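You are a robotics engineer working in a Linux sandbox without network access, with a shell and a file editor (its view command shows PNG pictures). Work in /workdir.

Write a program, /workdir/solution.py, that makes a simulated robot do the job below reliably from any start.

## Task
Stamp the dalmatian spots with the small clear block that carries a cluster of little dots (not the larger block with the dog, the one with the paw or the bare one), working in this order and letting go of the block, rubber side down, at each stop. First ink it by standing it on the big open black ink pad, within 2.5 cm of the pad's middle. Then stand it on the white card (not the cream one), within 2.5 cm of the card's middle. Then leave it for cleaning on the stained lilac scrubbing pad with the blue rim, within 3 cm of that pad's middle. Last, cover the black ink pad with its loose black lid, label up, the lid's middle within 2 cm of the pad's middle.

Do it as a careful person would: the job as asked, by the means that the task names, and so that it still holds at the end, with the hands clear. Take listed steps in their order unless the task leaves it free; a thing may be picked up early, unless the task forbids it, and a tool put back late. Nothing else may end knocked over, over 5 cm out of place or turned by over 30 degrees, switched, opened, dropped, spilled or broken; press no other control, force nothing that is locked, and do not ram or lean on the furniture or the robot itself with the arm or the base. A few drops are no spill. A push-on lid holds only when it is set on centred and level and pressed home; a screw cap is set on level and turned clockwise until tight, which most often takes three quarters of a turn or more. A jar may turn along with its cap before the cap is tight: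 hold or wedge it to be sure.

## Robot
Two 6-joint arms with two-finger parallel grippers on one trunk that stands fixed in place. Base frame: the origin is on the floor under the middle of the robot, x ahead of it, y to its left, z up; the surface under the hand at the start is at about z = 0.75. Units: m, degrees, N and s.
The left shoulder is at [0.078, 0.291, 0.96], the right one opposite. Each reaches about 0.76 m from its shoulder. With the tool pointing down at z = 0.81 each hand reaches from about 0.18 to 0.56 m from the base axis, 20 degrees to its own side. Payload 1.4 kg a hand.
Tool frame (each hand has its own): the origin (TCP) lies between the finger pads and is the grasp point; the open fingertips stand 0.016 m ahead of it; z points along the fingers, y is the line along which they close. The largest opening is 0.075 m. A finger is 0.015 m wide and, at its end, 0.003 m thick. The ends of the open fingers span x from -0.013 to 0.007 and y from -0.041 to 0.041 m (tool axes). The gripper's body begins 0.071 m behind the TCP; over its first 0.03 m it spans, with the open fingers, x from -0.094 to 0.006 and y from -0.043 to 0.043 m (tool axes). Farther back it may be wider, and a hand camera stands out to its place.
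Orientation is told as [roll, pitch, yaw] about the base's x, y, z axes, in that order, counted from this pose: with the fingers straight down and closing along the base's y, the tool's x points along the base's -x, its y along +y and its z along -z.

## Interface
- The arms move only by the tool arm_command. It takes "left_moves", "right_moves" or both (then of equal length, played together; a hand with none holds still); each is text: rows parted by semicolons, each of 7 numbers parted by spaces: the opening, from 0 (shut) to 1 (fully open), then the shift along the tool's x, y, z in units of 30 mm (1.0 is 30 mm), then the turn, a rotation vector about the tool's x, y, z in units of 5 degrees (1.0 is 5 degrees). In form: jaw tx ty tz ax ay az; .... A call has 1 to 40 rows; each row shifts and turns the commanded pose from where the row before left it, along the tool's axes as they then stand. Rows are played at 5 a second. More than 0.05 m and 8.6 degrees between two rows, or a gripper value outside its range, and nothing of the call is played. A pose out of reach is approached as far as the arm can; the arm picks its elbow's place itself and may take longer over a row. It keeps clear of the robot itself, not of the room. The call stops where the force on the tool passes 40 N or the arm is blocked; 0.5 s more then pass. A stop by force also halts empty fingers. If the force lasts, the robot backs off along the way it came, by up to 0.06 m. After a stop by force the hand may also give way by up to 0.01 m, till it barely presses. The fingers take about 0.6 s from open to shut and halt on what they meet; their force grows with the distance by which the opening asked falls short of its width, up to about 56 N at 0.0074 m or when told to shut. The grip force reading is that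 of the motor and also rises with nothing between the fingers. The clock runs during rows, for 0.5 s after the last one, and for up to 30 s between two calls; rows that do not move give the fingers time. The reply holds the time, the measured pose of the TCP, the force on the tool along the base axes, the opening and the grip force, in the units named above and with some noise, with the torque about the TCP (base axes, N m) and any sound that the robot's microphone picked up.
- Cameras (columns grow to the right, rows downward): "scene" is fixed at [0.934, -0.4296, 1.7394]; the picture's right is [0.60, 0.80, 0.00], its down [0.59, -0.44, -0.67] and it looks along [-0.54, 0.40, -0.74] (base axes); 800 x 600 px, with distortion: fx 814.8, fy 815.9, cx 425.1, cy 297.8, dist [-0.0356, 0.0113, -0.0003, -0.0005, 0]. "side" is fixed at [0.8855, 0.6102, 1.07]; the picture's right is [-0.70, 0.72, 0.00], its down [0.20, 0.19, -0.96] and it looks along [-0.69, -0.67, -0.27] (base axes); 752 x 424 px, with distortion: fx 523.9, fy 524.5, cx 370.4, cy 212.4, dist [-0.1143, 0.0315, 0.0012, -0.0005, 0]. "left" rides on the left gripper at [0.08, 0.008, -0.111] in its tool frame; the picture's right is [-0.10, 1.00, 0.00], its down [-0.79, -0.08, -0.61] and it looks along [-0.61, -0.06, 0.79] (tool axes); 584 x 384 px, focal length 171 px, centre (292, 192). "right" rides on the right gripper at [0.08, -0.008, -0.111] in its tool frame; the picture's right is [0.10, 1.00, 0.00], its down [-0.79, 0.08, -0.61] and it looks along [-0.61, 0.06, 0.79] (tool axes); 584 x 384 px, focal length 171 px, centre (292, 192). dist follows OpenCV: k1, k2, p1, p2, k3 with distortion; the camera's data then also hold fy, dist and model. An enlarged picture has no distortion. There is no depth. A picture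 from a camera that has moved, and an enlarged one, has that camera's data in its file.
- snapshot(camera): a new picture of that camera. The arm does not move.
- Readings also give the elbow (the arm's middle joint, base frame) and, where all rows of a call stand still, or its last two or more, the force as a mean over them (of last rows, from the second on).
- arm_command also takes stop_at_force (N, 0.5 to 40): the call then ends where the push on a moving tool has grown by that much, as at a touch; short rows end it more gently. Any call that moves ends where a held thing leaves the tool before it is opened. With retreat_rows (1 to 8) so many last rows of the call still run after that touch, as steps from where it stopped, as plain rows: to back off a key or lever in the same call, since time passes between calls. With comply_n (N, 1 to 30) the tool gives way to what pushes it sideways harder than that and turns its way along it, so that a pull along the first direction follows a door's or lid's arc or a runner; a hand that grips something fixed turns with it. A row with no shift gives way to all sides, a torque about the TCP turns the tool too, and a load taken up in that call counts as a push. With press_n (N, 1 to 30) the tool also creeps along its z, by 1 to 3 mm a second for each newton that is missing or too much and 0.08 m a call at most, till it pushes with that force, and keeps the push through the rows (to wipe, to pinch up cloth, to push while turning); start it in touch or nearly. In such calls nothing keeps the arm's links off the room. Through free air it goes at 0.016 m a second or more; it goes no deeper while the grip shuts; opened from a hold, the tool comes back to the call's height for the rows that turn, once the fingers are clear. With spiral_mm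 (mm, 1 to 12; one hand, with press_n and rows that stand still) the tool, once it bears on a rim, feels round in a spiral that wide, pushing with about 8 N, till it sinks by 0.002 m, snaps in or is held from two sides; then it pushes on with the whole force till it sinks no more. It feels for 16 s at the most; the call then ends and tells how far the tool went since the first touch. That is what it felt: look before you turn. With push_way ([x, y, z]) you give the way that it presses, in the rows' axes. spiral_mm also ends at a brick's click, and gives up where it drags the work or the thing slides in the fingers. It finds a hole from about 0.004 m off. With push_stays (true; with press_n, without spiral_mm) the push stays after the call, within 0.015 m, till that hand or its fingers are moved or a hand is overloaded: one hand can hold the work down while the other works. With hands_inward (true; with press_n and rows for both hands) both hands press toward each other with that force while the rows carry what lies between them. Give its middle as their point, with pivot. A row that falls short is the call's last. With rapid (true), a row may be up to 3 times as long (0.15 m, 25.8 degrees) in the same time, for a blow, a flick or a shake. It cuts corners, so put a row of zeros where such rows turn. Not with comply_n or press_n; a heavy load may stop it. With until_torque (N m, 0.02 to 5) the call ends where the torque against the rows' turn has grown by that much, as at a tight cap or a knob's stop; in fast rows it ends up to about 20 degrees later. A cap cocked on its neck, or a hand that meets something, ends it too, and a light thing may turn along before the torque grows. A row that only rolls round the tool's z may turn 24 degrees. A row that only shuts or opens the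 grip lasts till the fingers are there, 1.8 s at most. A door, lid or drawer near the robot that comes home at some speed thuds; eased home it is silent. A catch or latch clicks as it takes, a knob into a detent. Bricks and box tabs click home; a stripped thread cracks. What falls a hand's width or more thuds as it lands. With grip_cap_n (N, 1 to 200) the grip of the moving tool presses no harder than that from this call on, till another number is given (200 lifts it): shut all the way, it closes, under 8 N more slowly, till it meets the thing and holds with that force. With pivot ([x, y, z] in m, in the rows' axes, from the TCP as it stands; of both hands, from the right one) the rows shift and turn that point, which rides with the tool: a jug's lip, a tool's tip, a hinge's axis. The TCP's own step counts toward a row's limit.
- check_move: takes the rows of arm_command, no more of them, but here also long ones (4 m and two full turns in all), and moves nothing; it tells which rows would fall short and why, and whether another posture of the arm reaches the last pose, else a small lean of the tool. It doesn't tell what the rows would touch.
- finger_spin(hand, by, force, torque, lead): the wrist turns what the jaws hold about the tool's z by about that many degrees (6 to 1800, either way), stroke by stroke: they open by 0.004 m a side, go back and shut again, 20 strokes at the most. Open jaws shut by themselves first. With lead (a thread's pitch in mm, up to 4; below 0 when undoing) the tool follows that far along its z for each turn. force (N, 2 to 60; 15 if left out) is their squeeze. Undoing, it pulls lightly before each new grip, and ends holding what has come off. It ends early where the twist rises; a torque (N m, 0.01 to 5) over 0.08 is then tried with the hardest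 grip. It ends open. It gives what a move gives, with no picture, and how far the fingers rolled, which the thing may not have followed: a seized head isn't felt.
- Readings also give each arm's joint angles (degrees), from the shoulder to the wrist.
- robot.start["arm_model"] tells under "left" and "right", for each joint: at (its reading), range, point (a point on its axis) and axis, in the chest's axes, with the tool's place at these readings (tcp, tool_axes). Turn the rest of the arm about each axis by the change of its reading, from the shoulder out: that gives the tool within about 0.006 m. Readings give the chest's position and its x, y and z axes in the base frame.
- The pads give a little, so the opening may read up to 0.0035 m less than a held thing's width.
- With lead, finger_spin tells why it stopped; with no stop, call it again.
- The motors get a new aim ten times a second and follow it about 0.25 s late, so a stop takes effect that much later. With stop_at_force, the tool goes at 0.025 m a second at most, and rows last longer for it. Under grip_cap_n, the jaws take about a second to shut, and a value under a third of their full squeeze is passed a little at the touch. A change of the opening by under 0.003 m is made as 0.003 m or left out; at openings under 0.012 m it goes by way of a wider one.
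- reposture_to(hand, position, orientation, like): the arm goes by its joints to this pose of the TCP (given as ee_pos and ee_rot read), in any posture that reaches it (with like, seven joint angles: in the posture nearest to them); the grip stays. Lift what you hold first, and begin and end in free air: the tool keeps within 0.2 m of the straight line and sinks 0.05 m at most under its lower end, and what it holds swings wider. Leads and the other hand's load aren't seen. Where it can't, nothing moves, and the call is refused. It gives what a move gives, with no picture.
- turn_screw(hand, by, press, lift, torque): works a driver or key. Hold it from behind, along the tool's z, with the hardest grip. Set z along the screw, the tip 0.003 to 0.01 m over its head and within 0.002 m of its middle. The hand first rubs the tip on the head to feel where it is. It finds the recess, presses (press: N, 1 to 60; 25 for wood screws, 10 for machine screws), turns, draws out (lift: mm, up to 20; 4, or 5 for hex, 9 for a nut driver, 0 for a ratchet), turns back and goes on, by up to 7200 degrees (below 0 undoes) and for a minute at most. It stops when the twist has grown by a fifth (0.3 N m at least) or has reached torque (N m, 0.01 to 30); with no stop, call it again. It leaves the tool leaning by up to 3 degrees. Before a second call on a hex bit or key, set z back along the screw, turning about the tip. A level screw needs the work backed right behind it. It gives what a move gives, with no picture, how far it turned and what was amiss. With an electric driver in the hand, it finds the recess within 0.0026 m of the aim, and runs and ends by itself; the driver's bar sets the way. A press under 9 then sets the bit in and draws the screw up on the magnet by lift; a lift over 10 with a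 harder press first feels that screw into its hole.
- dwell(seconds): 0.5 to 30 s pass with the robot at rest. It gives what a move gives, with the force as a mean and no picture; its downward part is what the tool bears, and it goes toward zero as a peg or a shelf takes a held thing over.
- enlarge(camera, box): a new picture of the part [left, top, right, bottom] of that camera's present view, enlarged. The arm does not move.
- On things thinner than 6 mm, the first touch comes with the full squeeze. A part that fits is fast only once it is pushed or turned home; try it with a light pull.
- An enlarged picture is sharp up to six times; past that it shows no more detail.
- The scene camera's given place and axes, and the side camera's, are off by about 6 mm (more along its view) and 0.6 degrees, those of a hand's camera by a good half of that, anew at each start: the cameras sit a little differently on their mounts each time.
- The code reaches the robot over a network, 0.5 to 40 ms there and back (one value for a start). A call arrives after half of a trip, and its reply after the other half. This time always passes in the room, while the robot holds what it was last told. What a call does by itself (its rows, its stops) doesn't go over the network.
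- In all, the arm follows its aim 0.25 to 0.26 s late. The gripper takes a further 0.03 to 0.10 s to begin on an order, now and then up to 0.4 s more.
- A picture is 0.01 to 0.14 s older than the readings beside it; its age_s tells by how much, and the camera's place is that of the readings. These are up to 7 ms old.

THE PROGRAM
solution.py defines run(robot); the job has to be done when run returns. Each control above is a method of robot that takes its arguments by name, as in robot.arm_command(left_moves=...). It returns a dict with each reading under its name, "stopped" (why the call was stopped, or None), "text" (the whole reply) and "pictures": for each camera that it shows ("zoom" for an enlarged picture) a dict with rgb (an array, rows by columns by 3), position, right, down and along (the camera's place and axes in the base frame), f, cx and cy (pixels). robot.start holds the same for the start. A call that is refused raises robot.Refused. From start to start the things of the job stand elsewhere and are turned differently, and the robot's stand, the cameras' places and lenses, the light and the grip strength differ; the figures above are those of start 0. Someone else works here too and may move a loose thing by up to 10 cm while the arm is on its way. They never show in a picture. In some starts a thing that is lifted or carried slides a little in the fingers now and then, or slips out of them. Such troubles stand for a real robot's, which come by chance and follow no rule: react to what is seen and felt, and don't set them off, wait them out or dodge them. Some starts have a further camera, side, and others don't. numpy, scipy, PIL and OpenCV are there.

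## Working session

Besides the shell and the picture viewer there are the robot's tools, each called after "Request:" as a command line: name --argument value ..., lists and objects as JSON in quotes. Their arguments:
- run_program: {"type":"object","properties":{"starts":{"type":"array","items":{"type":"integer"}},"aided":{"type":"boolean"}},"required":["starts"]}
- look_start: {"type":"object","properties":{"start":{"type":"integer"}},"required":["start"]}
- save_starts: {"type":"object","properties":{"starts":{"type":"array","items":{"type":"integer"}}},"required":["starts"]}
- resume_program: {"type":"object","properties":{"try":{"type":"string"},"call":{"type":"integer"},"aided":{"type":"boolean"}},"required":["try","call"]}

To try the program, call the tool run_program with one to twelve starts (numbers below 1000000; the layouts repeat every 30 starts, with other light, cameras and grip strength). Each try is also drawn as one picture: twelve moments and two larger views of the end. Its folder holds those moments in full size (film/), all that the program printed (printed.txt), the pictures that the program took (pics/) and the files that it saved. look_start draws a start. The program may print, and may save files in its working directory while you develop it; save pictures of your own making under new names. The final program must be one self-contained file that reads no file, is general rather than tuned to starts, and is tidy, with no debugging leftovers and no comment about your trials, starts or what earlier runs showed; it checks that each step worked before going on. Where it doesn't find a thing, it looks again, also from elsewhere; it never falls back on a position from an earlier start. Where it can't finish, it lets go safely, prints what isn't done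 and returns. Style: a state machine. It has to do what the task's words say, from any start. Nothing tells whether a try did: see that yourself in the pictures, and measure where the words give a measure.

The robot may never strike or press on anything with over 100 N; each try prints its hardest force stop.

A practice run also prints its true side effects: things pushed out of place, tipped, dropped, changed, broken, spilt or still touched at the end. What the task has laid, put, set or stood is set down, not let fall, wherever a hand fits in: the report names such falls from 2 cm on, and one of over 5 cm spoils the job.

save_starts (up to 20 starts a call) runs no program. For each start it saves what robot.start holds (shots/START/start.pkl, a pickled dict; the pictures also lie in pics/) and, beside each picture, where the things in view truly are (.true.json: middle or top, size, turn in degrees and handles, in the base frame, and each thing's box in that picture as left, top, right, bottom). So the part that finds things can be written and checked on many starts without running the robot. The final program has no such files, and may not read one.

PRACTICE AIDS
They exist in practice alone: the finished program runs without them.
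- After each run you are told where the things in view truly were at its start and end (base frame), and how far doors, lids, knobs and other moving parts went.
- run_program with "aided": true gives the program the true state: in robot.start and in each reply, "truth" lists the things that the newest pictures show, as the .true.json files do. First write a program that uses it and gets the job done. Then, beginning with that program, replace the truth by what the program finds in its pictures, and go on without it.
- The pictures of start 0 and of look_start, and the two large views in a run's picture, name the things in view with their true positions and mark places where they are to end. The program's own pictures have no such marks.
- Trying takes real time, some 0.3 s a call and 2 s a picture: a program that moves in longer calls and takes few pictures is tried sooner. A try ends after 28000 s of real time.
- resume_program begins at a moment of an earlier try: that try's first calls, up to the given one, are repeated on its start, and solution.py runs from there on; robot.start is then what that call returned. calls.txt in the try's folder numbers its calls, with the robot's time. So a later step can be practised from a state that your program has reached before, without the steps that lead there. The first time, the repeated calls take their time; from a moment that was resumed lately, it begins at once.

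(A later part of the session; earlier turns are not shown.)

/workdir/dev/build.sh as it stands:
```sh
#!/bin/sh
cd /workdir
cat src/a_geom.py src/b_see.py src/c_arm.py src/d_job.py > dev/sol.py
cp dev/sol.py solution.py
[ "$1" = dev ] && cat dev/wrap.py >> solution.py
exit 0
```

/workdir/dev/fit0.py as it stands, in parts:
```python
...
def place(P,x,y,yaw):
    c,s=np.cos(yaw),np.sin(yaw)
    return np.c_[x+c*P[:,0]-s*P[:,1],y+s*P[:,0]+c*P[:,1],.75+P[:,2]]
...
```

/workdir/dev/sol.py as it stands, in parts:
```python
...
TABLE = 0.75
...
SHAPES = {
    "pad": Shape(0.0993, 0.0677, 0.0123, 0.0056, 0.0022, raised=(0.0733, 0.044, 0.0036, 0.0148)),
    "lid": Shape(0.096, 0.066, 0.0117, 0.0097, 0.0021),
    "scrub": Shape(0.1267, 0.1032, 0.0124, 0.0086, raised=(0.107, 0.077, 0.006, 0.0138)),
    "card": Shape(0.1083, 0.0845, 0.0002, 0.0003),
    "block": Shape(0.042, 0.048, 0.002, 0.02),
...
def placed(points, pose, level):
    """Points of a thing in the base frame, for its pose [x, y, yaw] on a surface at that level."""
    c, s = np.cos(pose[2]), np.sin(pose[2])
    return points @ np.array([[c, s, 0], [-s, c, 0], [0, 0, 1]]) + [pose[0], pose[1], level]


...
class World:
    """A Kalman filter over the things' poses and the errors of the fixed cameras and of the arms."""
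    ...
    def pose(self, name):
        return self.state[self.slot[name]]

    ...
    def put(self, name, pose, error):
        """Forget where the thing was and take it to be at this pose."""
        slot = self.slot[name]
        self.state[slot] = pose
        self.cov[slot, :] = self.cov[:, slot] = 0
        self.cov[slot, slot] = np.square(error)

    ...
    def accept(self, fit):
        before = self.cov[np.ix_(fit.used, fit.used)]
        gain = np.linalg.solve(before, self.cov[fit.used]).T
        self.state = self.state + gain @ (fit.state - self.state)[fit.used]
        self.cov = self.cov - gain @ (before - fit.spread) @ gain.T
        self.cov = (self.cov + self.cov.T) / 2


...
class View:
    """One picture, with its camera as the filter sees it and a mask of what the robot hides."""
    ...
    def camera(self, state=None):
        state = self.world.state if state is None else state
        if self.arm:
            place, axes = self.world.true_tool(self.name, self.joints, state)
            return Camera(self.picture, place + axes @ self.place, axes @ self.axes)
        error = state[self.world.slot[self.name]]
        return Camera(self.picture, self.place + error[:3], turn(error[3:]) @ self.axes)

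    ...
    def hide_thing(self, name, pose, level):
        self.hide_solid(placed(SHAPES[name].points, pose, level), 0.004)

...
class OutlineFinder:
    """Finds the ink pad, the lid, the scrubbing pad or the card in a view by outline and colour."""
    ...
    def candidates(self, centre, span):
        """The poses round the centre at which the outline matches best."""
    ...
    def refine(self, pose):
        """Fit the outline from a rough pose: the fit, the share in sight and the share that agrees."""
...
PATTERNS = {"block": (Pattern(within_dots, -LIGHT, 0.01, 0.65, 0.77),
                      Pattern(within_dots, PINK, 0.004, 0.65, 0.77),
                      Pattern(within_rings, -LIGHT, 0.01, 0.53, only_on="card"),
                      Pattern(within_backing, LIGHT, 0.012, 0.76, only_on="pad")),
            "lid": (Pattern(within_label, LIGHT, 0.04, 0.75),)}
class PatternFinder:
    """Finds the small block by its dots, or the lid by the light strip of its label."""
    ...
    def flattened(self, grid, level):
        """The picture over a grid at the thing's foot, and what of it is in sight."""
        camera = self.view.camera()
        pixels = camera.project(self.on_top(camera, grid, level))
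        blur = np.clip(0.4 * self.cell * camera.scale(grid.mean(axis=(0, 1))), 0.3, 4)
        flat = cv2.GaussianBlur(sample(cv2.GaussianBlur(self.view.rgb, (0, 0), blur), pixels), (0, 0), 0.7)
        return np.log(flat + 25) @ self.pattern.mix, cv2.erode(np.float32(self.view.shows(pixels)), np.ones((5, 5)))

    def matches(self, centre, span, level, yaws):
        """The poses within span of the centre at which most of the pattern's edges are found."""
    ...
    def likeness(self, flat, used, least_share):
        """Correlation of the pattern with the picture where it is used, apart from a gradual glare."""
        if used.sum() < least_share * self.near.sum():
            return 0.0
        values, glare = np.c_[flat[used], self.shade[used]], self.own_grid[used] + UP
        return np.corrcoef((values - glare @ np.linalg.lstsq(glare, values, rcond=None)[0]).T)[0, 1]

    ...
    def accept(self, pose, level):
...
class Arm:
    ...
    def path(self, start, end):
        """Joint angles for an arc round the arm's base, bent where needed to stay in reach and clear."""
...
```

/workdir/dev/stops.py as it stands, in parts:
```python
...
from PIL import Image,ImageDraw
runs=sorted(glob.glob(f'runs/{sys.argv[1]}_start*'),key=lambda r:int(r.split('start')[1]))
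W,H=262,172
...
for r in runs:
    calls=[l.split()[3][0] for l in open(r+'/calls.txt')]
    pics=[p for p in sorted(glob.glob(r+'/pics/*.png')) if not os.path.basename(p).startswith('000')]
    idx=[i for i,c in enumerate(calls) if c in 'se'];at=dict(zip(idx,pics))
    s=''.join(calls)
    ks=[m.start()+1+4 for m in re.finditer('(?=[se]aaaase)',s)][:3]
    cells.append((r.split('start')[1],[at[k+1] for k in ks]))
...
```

View /workdir/view/stops.png

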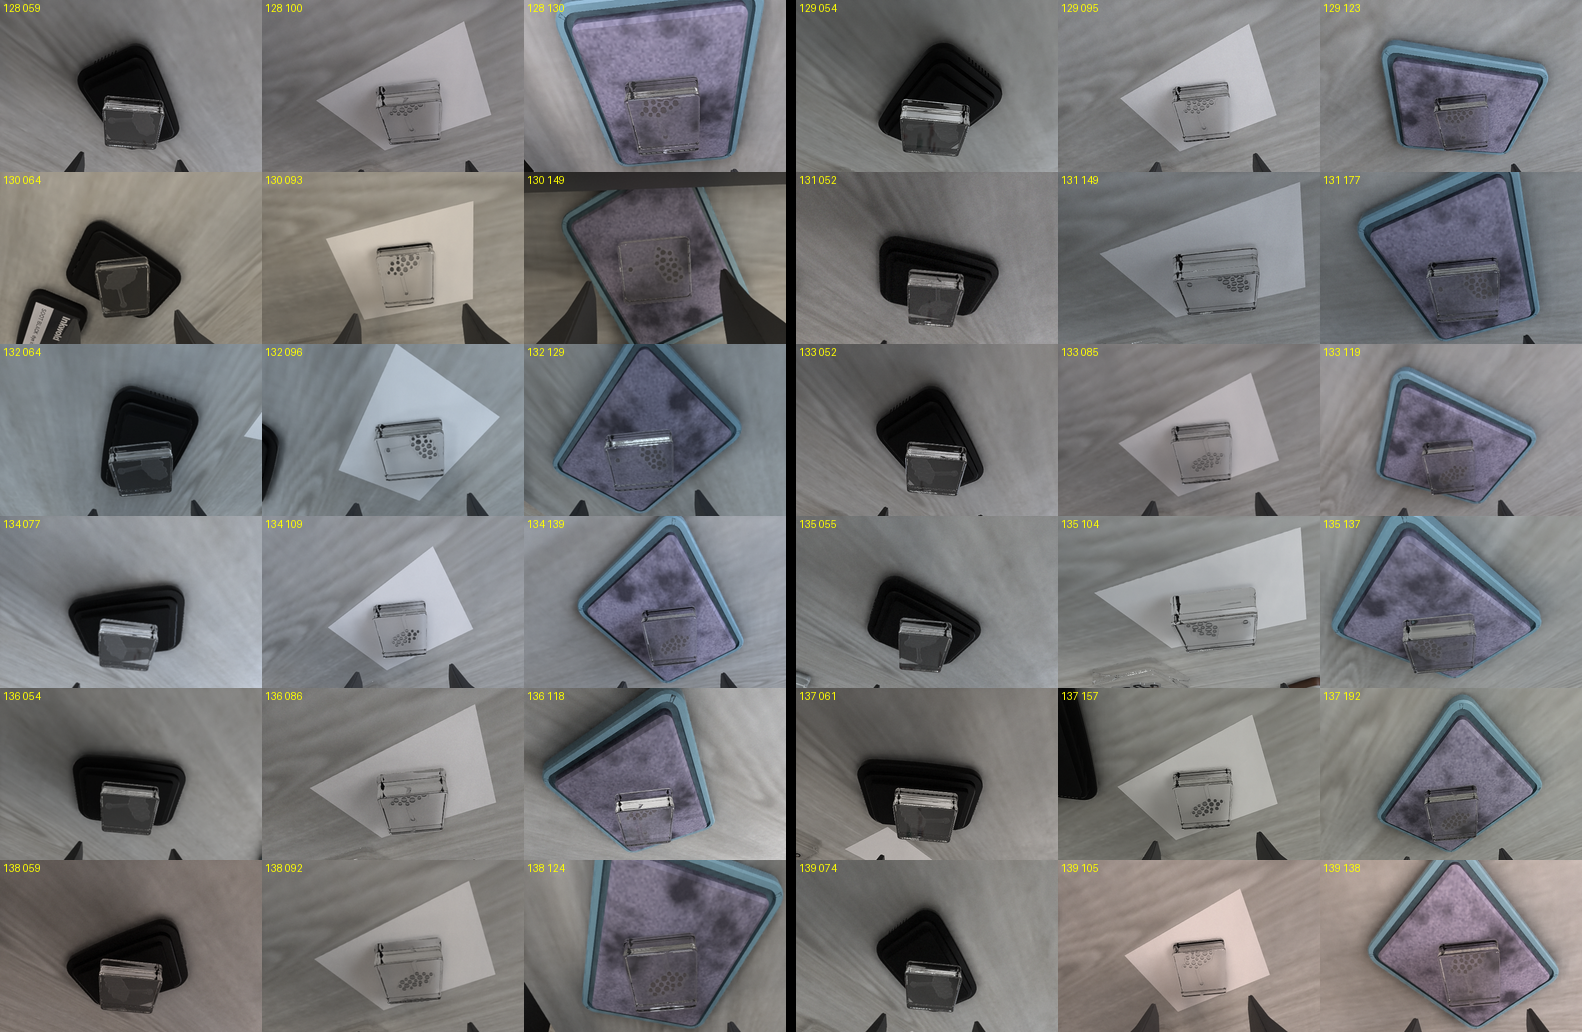

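```bash
cd /workdir; cat > dev/measure.py <<'E'
# offsets of the block from the goal's middle, from a try's own pictures after each letting go
import sys,glob,os,re,json,numpy as np
sys.path.insert(0,'dev')
from PIL import Image
import sol
from sol import *
def load(p):
    d={k:(np.array(v) if isinstance(v,list) else v) for k,v in json.load(open(p[:-4]+'.json')).items()};d['rgb']=np.array(Image.open(p).convert('RGB'));return d
def measure(snap,zoom,goal):
    World.CAMERA_ERROR=np.array([.008]*3+[.04]*3)
    z=load(zoom);w=World();v=View('scene',z,w,{})
    cam=v.camera();ray=cam.axes@np.r_[(np.array(z['rgb'].shape[1::-1])/2-cam.centre)/cam.focal,1]
    c=cam.place+ray*(0.77-cam.place[2])/ray[2]
    pat={'pad':[3,0,1],'card':[0,2,1],'scrub':[1,0]}[goal]
    w.put(goal,np.r_[c[:2],0],w.ANYWHERE);w.ever_seen.add(goal)
    best=(0,None);lv=TABLE+SHAPES[goal].height
    for k in pat:
        f=PatternFinder(v,'block',PATTERNS['block'][k])
        for r in f.matches(c,.05,lv,np.radians(np.arange(0,360,4))):
            flat,seen=f.flattened(placed(f.own_grid,r,lv),lv);l=f.likeness(flat,f.near&(seen>0),.4)
            if l>best[0]: best=(l,r)
    if best[1] is None: return 'no block'
    b=best[1]
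    for pic in (snap,zoom):
        v=View('scene',load(pic),w,{});v.hide_thing('block',b,lv);f=OutlineFinder(v,goal)
        for p in f.candidates(b,.05):
            fit,share,agree=f.refine(p)
            if fit and agree>.6 and share>.3:
                w.accept(fit);v=View('scene',z,w,{});k=PatternFinder(v,'block',PATTERNS['block'][pat[0]])
                cand=[]
                for kk in pat:
                    k=PatternFinder(v,'block',PATTERNS['block'][kk])
                    for r in k.matches(w.pose(goal),.045,lv,np.radians(np.arange(0,360,4))):
                        flat,seen=k.flattened(placed(k.own_grid,r,lv),lv);cand.append((k.likeness(flat,k.near&(seen>0),.4),r))
                l,r=max(cand,key=lambda x:x[0])
                return f"{np.linalg.norm((r-w.pose(goal))[:2])*1e3:4.1f} mm ({l:.2f})"
    return 'no outline'
for r in sorted(glob.glob(f'runs/{sys.argv[1]}_start*'),key=lambda r:int(r.split('start')[1])):
    calls=[l.split()[3][0] for l in open(r+'/calls.txt')]
    pics=[p for p in sorted(glob.glob(r+'/pics/*.png')) if not os.path.basename(p).startswith('000')]
    at=dict(zip([i for i,c in enumerate(calls) if c in 'se'],pics))
    ks=[m.start()+5 for m in re.finditer('(?=[se]aaaase)',''.join(calls))][:3]
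    print(r.split('start')[1],*[f"{g} {measure(at[k],at[k+1],g)}" for k,g in zip(ks,('pad','card','scrub'))],sep=' | ',flush=True)
E
timeout 550 python dev/measure.py 019; sh dev/build.sh dev
```

```text
128 | pad  1.3 mm (0.70) | card  5.7 mm (0.51) | scrub  4.0 mm (0.67)
129 | pad 15.3 mm (0.49) | card  2.7 mm (0.54) | scrub  6.8 mm (0.68)
130 | pad 18.8 mm (0.52) | card  3.0 mm (0.81) | scrub  2.2 mm (0.88)
131 | pad 23.8 mm (0.47) | card  5.9 mm (0.56) | scrub  4.2 mm (0.82)
132 | pad 29.5 mm (0.48) | card  3.8 mm (0.84) | scrub  2.2 mm (0.82)
133 | pad 17.5 mm (0.45) | card  8.6 mm (0.67) | scrub  3.2 mm (0.80)
134 | pad 35.1 mm (0.48) | card  6.7 mm (0.74) | scrub  3.4 mm (0.78)
135 | pad 26.4 mm (0.45) | card  4.6 mm (0.51) | scrub  3.2 mm (0.64)
136 | pad 15.6 mm (0.46) | card  5.5 mm (0.46) | scrub  6.4 mm (0.57)
137 | pad 18.7 mm (0.58) | card  5.9 mm (0.85) | scrub  4.8 mm (0.82)
138 | pad no outline | card  8.2 mm (0.80) | scrub  3.8 mm (0.86)
139 | pad 49.3 mm (0.37) | card 32.0 mm (0.38) | scrub  3.4 mm (0.83)
```

Request:
run_program --starts '[131,137]' --aided true

```text
start 131: the program ran to its end; ended at 232 s after 190 calls; force stops 0; side effects: none; picture: runs/020_start131/film.png
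truly, at the start (base frame, m): small acrylic block middle [0.543, -0.006, 0.762], turned 157.0 degrees; black ink pad middle [0.52, -0.11, 0.757], turned -48.0 degrees; white card scrap middle [0.583, 0.16, 0.75], its own corners [[0.541, 0.215, 0.75], [0.541, 0.107, 0.75], [0.625, 0.106, 0.75], [0.625, 0.214, 0.75]], 100% lying open; stamp scrubbing pad middle [0.42, 0.276, 0.757], turned 11.0 degrees; black ink pad lid middle [0.352, -0.272, 0.755], turned -90.0 degrees; dog stamp middle [0.672, 0.048, 0.769], turned -90.0 degrees; large acrylic block middle [0.673, 0.047, 0.758], turned 90.0 degrees; bowl stamp middle [0.644, -0.265, 0.756], turned -90.0 degrees; stamp case lid middle [0.669, -0.265, 0.766], turned to -0.0 degrees (shut 0.0, open 178.0); stamp case middle [0.667, -0.265, 0.754], turned -90.0 degrees; bone stamp middle [0.69, -0.223, 0.756], turned -90.0 degrees
truly, at the end (base frame, m): small acrylic block middle [0.418, 0.277, 0.776], turned 177.0 degrees; black ink pad middle [0.522, -0.112, 0.757], turned -48.0 degrees; white card scrap middle [0.583, 0.161, 0.75], its own corners [[0.543, 0.216, 0.75], [0.54, 0.108, 0.75], [0.624, 0.106, 0.75], [0.627, 0.214, 0.75]], 100% lying open; stamp scrubbing pad middle [0.42, 0.276, 0.757], turned 11.0 degrees; black ink pad lid middle [0.522, -0.113, 0.762], turned -48.0 degrees; mister pump head middle [0.65, -0.425, 0.861], slid to -0.0 (shut 0.0, open 0.005); heat tool switch middle [0.583, -0.551, 0.806], slid to 0.0 (shut 0.0, open 0.014); heat tool middle [0.572, -0.55, 0.775], turned -90.0 degrees; stamp cleaner mister middle [0.65, -0.425, 0.799], turned -90.0 degrees; stamping platform lid middle [0.545, 0.59, 0.764], turned to -0.3 degrees (shut 0.0, open 180.0); stamping platform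 middle [0.549, 0.59, 0.759], turned -90.0 degrees; bowl stamp middle [0.644, -0.265, 0.756], turned -90.0 degrees; woof word stamp middle [0.565, 0.585, 0.76], turned 90.0 degrees; sponge middle [0.53, -0.645, 0.766]; stamp case lid middle [0.669, -0.265, 0.766], turned to -0.0 degrees (shut 0.0, open 178.0); stamp case middle [0.667, -0.265, 0.754], turned -90.0 degrees
truly, parts that move: stamp case lid turns from 0 (shut) to 178 (open) degrees: -0 at the start, -0 to -0 on the way, -0 at the end; stamping platform lid turns from 0 (shut) to 180 (open) degrees: -0.3 at the start, -0.3 to -0.3 on the way, -0.3 at the end; mister pump head slides from 0 (shut) to 5 (open) mm: -0 at the start, -0 to -0 on the way, -0 at the end; heat tool switch slides from 0 (shut) to 14 (open) mm: 0 at the start, 0 to 0 on the way, 0 at the end

start 137: the program ran to its end; ended at 180 s after 150 calls; force stops 0; side effects: none; picture: runs/020_start137/film.png
truly, at the start (base frame, m): small acrylic block middle [0.584, -0.038, 0.762], turned -1.0 degrees; black ink pad middle [0.477, 0.001, 0.757], turned -41.0 degrees; white card scrap middle [0.583, 0.06, 0.75], its own corners [[0.541, 0.115, 0.75], [0.541, 0.007, 0.75], [0.625, 0.006, 0.75], [0.625, 0.114, 0.75]], 100% lying open; stamp scrubbing pad middle [0.359, 0.272, 0.757], turned -86.0 degrees; black ink pad lid middle [0.368, -0.178, 0.755], turned -90.0 degrees; stamping platform lid middle [0.545, 0.49, 0.764], turned to -0.3 degrees (shut 0.0, open 180.0); stamping platform middle [0.549, 0.49, 0.759], turned -90.0 degrees; woof word stamp middle [0.565, 0.485, 0.76], turned 90.0 degrees; dog stamp middle [0.672, -0.052, 0.769], turned -90.0 degrees; large acrylic block middle [0.673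, -0.053, 0.758], turned 90.0 degrees
truly, at the end (base frame, m): small acrylic block middle [0.356, 0.272, 0.776], turned 50.0 degrees; black ink pad middle [0.479, 0.002, 0.757], turned -41.0 degrees; white card scrap middle [0.583, 0.06, 0.75], its own corners [[0.541, 0.115, 0.75], [0.54, 0.007, 0.75], [0.624, 0.006, 0.75], [0.625, 0.114, 0.75]], 100% lying open; stamp scrubbing pad middle [0.36, 0.272, 0.757], turned -86.0 degrees; black ink pad lid middle [0.48, 0.0, 0.765], turned -41.0 degrees; stamping platform lid middle [0.545, 0.49, 0.764], turned to -0.3 degrees (shut 0.0, open 180.0); stamping platform middle [0.549, 0.49, 0.759], turned -90.0 degrees; woof word stamp middle [0.565, 0.485, 0.76], turned 90.0 degrees; bowl stamp middle [0.644, -0.365, 0.756], turned -90.0 degrees; mister pump head middle [0.65, -0.525, 0.861], slid to -0.0 (shut 0.0, open 0.005); stamp case lid middle [0.669, -0.365, 0.766], turned to -0.0 degrees (shut 0.0, open 178.0); stamp case middle [0.667, -0.365, 0.754], turned -90.0 degrees; stamp cleaner mister middle [0.65, -0.525, 0.799], turned -90.0 degrees; cream card middle [0.49, 0.68, 0.75], its own corners [[0.45, 0.73, 0.75], [0.457, 0.625, 0.75], [0.531, 0.63, 0.75], [0.523, 0.735, 0.75]], 100% lying open; heat tool switch middle [0.583, -0.651, 0.806], slid to 0.0 (shut 0.0, open 0.014); bone stamp middle [0.69, -0.323, 0.756], turned -90.0 degrees
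truly, parts that move: stamping platform lid turns from 0 (shut) to 180 (open) degrees: -0.3 at the start, -0.3 to -0.3 on the way, -0.3 at the end; mister pump head slides from 0 (shut) to 5 (open) mm: -0 at the start, -0 to -0 on the way, -0 at the end; stamp case lid turns from 0 (shut) to 178 (open) degrees: -0 at the start, -0 to -0 on the way, -0 at the end; heat tool switch slides from 0 (shut) to 14 (open) mm: 0 at the start, 0 to 0 on the way, 0 at the end
```

```bash
cd /workdir; python dev/sumry.py 020; grep -E "STATE|patt|TRUTH" runs/020_start131/dev.txt | sed -E 's/ \| (lid|scrub|card) [^|]*//g; s/ lid \[.* block/ block/' | cut -c1-150 | sed -n 14,62p; cat dev/views.py
```

```text
020_start131 Sv.SEARCH.agcsv.SEARCH.agpcsv.agpcsv.iagcsv.Rv. 
   0rt30:0,-1 z0.777 0   1lt40:-3,1 z0.762 1   2lt20:-2,1 z0.776 0   3rt-10:0,-1 z0.762 0
020_start137 Sv.SEARCH.agcsv.agpcsv.agpcsv.iagcsv.Rv. 
   0rt30:-3,0 z0.777 0   1lt25:5,0 z0.762 0   2lt25:-4,0 z0.776 0   3rt-10:1,-2 z0.765 2
[ 43  44.1] STATE set_down -> verify pad 2.6 -3.8 -0.1| scrub 3.3 -0.8 0.0| block 2.6 -3.5 -0.7
[ 43  44.1]    TRUTH pad [0.521, -0.11, 0.757] -48.0 0 block [0.521, -0.111, 0.777] 140.0 0
[ 45  44.1]    patt 22 right block  False 3 0.44 
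[ 47  44.1]    patt 25 scene block  False 3 0.66 
[ 49  44.1]    patt 28 left block  False 3 0.21 
[ 51  44.1]    patt 31 side block  False 3 0.65 
[ 55  44.1] STATE verify -> plan lid 2.3 -5.3 -0.2| card 4.1 -1.4 -0.3
[ 55  44.1] STATE plan -> search lid 2.3 -5.3 -0.2| card 4.1 -1.4 -0.3
[ 59  44.1]    patt 39 right block  False 3 0.53 
[ 61  44.1]    patt 41 scene block  False 3 0.39 
[ 69  62.0]    patt 47 scene block  False 3 0.56 
[ 70  62.0]    patt 48 scene block  False 3 0.27 
[ 71  62.0]    patt 49 scene block  False 3 0.29 
[ 72  62.0]    patt 50 scene block  False 3 0.44 
[ 73  62.0]    patt 51 scene block  False 3 0.53 
[ 74  62.0]    patt 52 scene block  False 3 0 
[ 75  62.0]    patt 53 scene block  False 3 0 
[ 76  62.0]    patt 54 scene block  False 3 0 
[ 77  62.0]    patt 55 scene block  False 3 0 
[ 78  62.0]    patt 56 scene block  False 3 0 
[ 79  62.0]    patt 57 scene block  False 3 0 
[ 80  62.0]    patt 58 scene block  False 3 0 
[ 82  62.0]    patt 60 side block  False 3 0.3 
[ 83  62.0]    patt 61 side block  False 3 0.33 
[ 84  62.0]    patt 62 side block  False 3 0.56 
[ 85  62.0]    patt 63 side block  False 3 0 
[ 86  62.0]    patt 64 side block  False 3 0 
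[ 87  62.0]    patt 65 side block  False 3 0 
[ 88  62.0]    patt 66 side block  False 3 0 
[ 89  62.0]    patt 67 side block  False 3 0 
[ 93 109.7]    patt 70 right block  True 3 0.92 lid 2.8 -5.3 -0.2| card 4.4 -1.4 -0.3
[ 95 113.9] STATE search -> plan pad 4.3 -3.1 0.3| scrub 3.7 -0.8 0.1| block 5.2 -4.3 -1.0
[ 95 113.9]    TRUTH pad [0.521, -0.11, 0.757] -48.0 0 block [0.521, -0.111, 0.777] 140.0 0
[ 95 113.9] STATE plan -> approach pad 4.3 -3.1 0.3| scrub 3.7 -0.8 0.1| block 5.2 -4.3 -1.0
[ 99 122.5]    patt 74 left block  True 3 0.9 pad 4.2 -2.6 0.3| scrub 3.6 -0.5 0.1| block 5.1 -3.7 -0.6
[ 99 122.5] STATE approach -> grasp pad 4.2 -2.6 0.3| scrub 3.6 -0.5 0.1| block 5.1 -3.7 -0.6
[102 125.7]    patt 77 left block  False 3 0.22 
[104 125.7]    patt 80 scene block  False 3 0.0 
[106 125.7]    patt 83 right block  False 3 0.0 
[108 125.7]    patt 86 side block  False 3 0.38 
[112 137.0] STATE grasp -> press pad 4.8 -2.3 0.3| scrub 3.5 0.1 0.1| block 4.2 -2.8 0.4
[112 137.0]    TRUTH pad [0.52, -0.11, 0.757] -48.0 0 block [0.521, -0.112, 0.776] 139.0 0
[114 141.5] STATE press -> carry pad 2.8 -0.3 0.3| scrub 3.5 0.1 0.1| block 3.2 -1.8 0.4
[118 148.2] STATE carry -> set_down pad 4.2 -2.6 0.3| scrub 3.5 0.1 0.1| block -52.8 -276.8 -25.6
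[118 148.2]    TRUTH pad [0.522, -0.112, 0.757] -48.0 0 block [0.578, 0.162, 0.79] 165.0 1
[124 156.2] STATE set_down -> verify pad 4.3 -3.4 0.3| scrub 3.5 0.1 0.1| block 5.0 -1.2 -1.2
[124 156.2]    TRUTH pad [0.522, -0.112, 0.757] -48.0 0 block [0.582, 0.161, 0.762] 166.0 1
[126 156.2]    patt 91 left block  True 0 0.74 pad 5.1 -4.0 0.1| scrub 4.3 -0.2 0.1| block 2.9 -0.3 -1.0
[127 156.2] STATE verify -> plan pad 5.1 -4.1 0.1| scrub 4.3 -0.2 0.1| block 2.9 -0.2 -1.0
import sys,pickle; sys.path.insert(0,'/workdir/dev')
from fit1 import tpose,NM,save,montage,np,cv2
import sol as S
NM=dict(NM,block='small acrylic block')
def load_views(run): return pickle.load(open(f'/workdir/runs/{run}/views.pkl','rb'))
def rebuild(d):
    w=S.World();w.__dict__.update({k:(v.copy() if hasattr(v,'copy') else v) for k,v in d['world'].items()});arms={}
    for h,a in d['arms'].items():
        A=S.Arm.__new__(S.Arm);A.__dict__.update(a);A.world=w;arms[h]=A
        if isinstance(A.load,dict): L=S.Load.__new__(S.Load);L.__dict__.update(A.load);A.load=L
        else: A.load=None
    pic=dict(d['pic'],rgb=cv2.imdecode(d['png'],1))
    return S.View(d['name'],pic,w,arms),w,arms
def draw(v,w,label='',mask=True,names=None):
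    im=v.rgb.copy()
    if mask: im[v.clear<.5]=im[v.clear<.5]*.8+[0,0,45]
    im=im.astype(np.uint8)
    for k in (w.known if names is None else names):
        P=S.placed(S.SHAPES[k].points,w.pose(k),w.level(k))
        if v.camera().depth(P).min()>.02: cv2.polylines(im,[cv2.convexHull((v.camera().project(P)*16).astype(np.int32))],True,(255,0,0) if k in('lid','block') else (0,255,0),1,cv2.LINE_AA,4)
    cv2.putText(im,label,(5,20),0,.6,(255,255,0),2)
    return im
if __name__=='__main__':
    V=load_views(sys.argv[1]);ims=[];raw=sys.argv[2]=='raw'
    for k in map(int,sys.argv[3:]):
        v,w,_=rebuild(V[k]);im=draw(v,w,f"{k} {v.name}",not raw,[] if raw else None);ims.append(cv2.resize(im,(584,int(584*im.shape[0]/im.shape[1])),interpolation=cv2.INTER_AREA))
    save('m0.png',montage(ims,3))
```

```bash
cd /workdir; python dev/views.py 020_start131 raw 22 25 28 31 47 62 70 74 77
```

```text
(no output)
```

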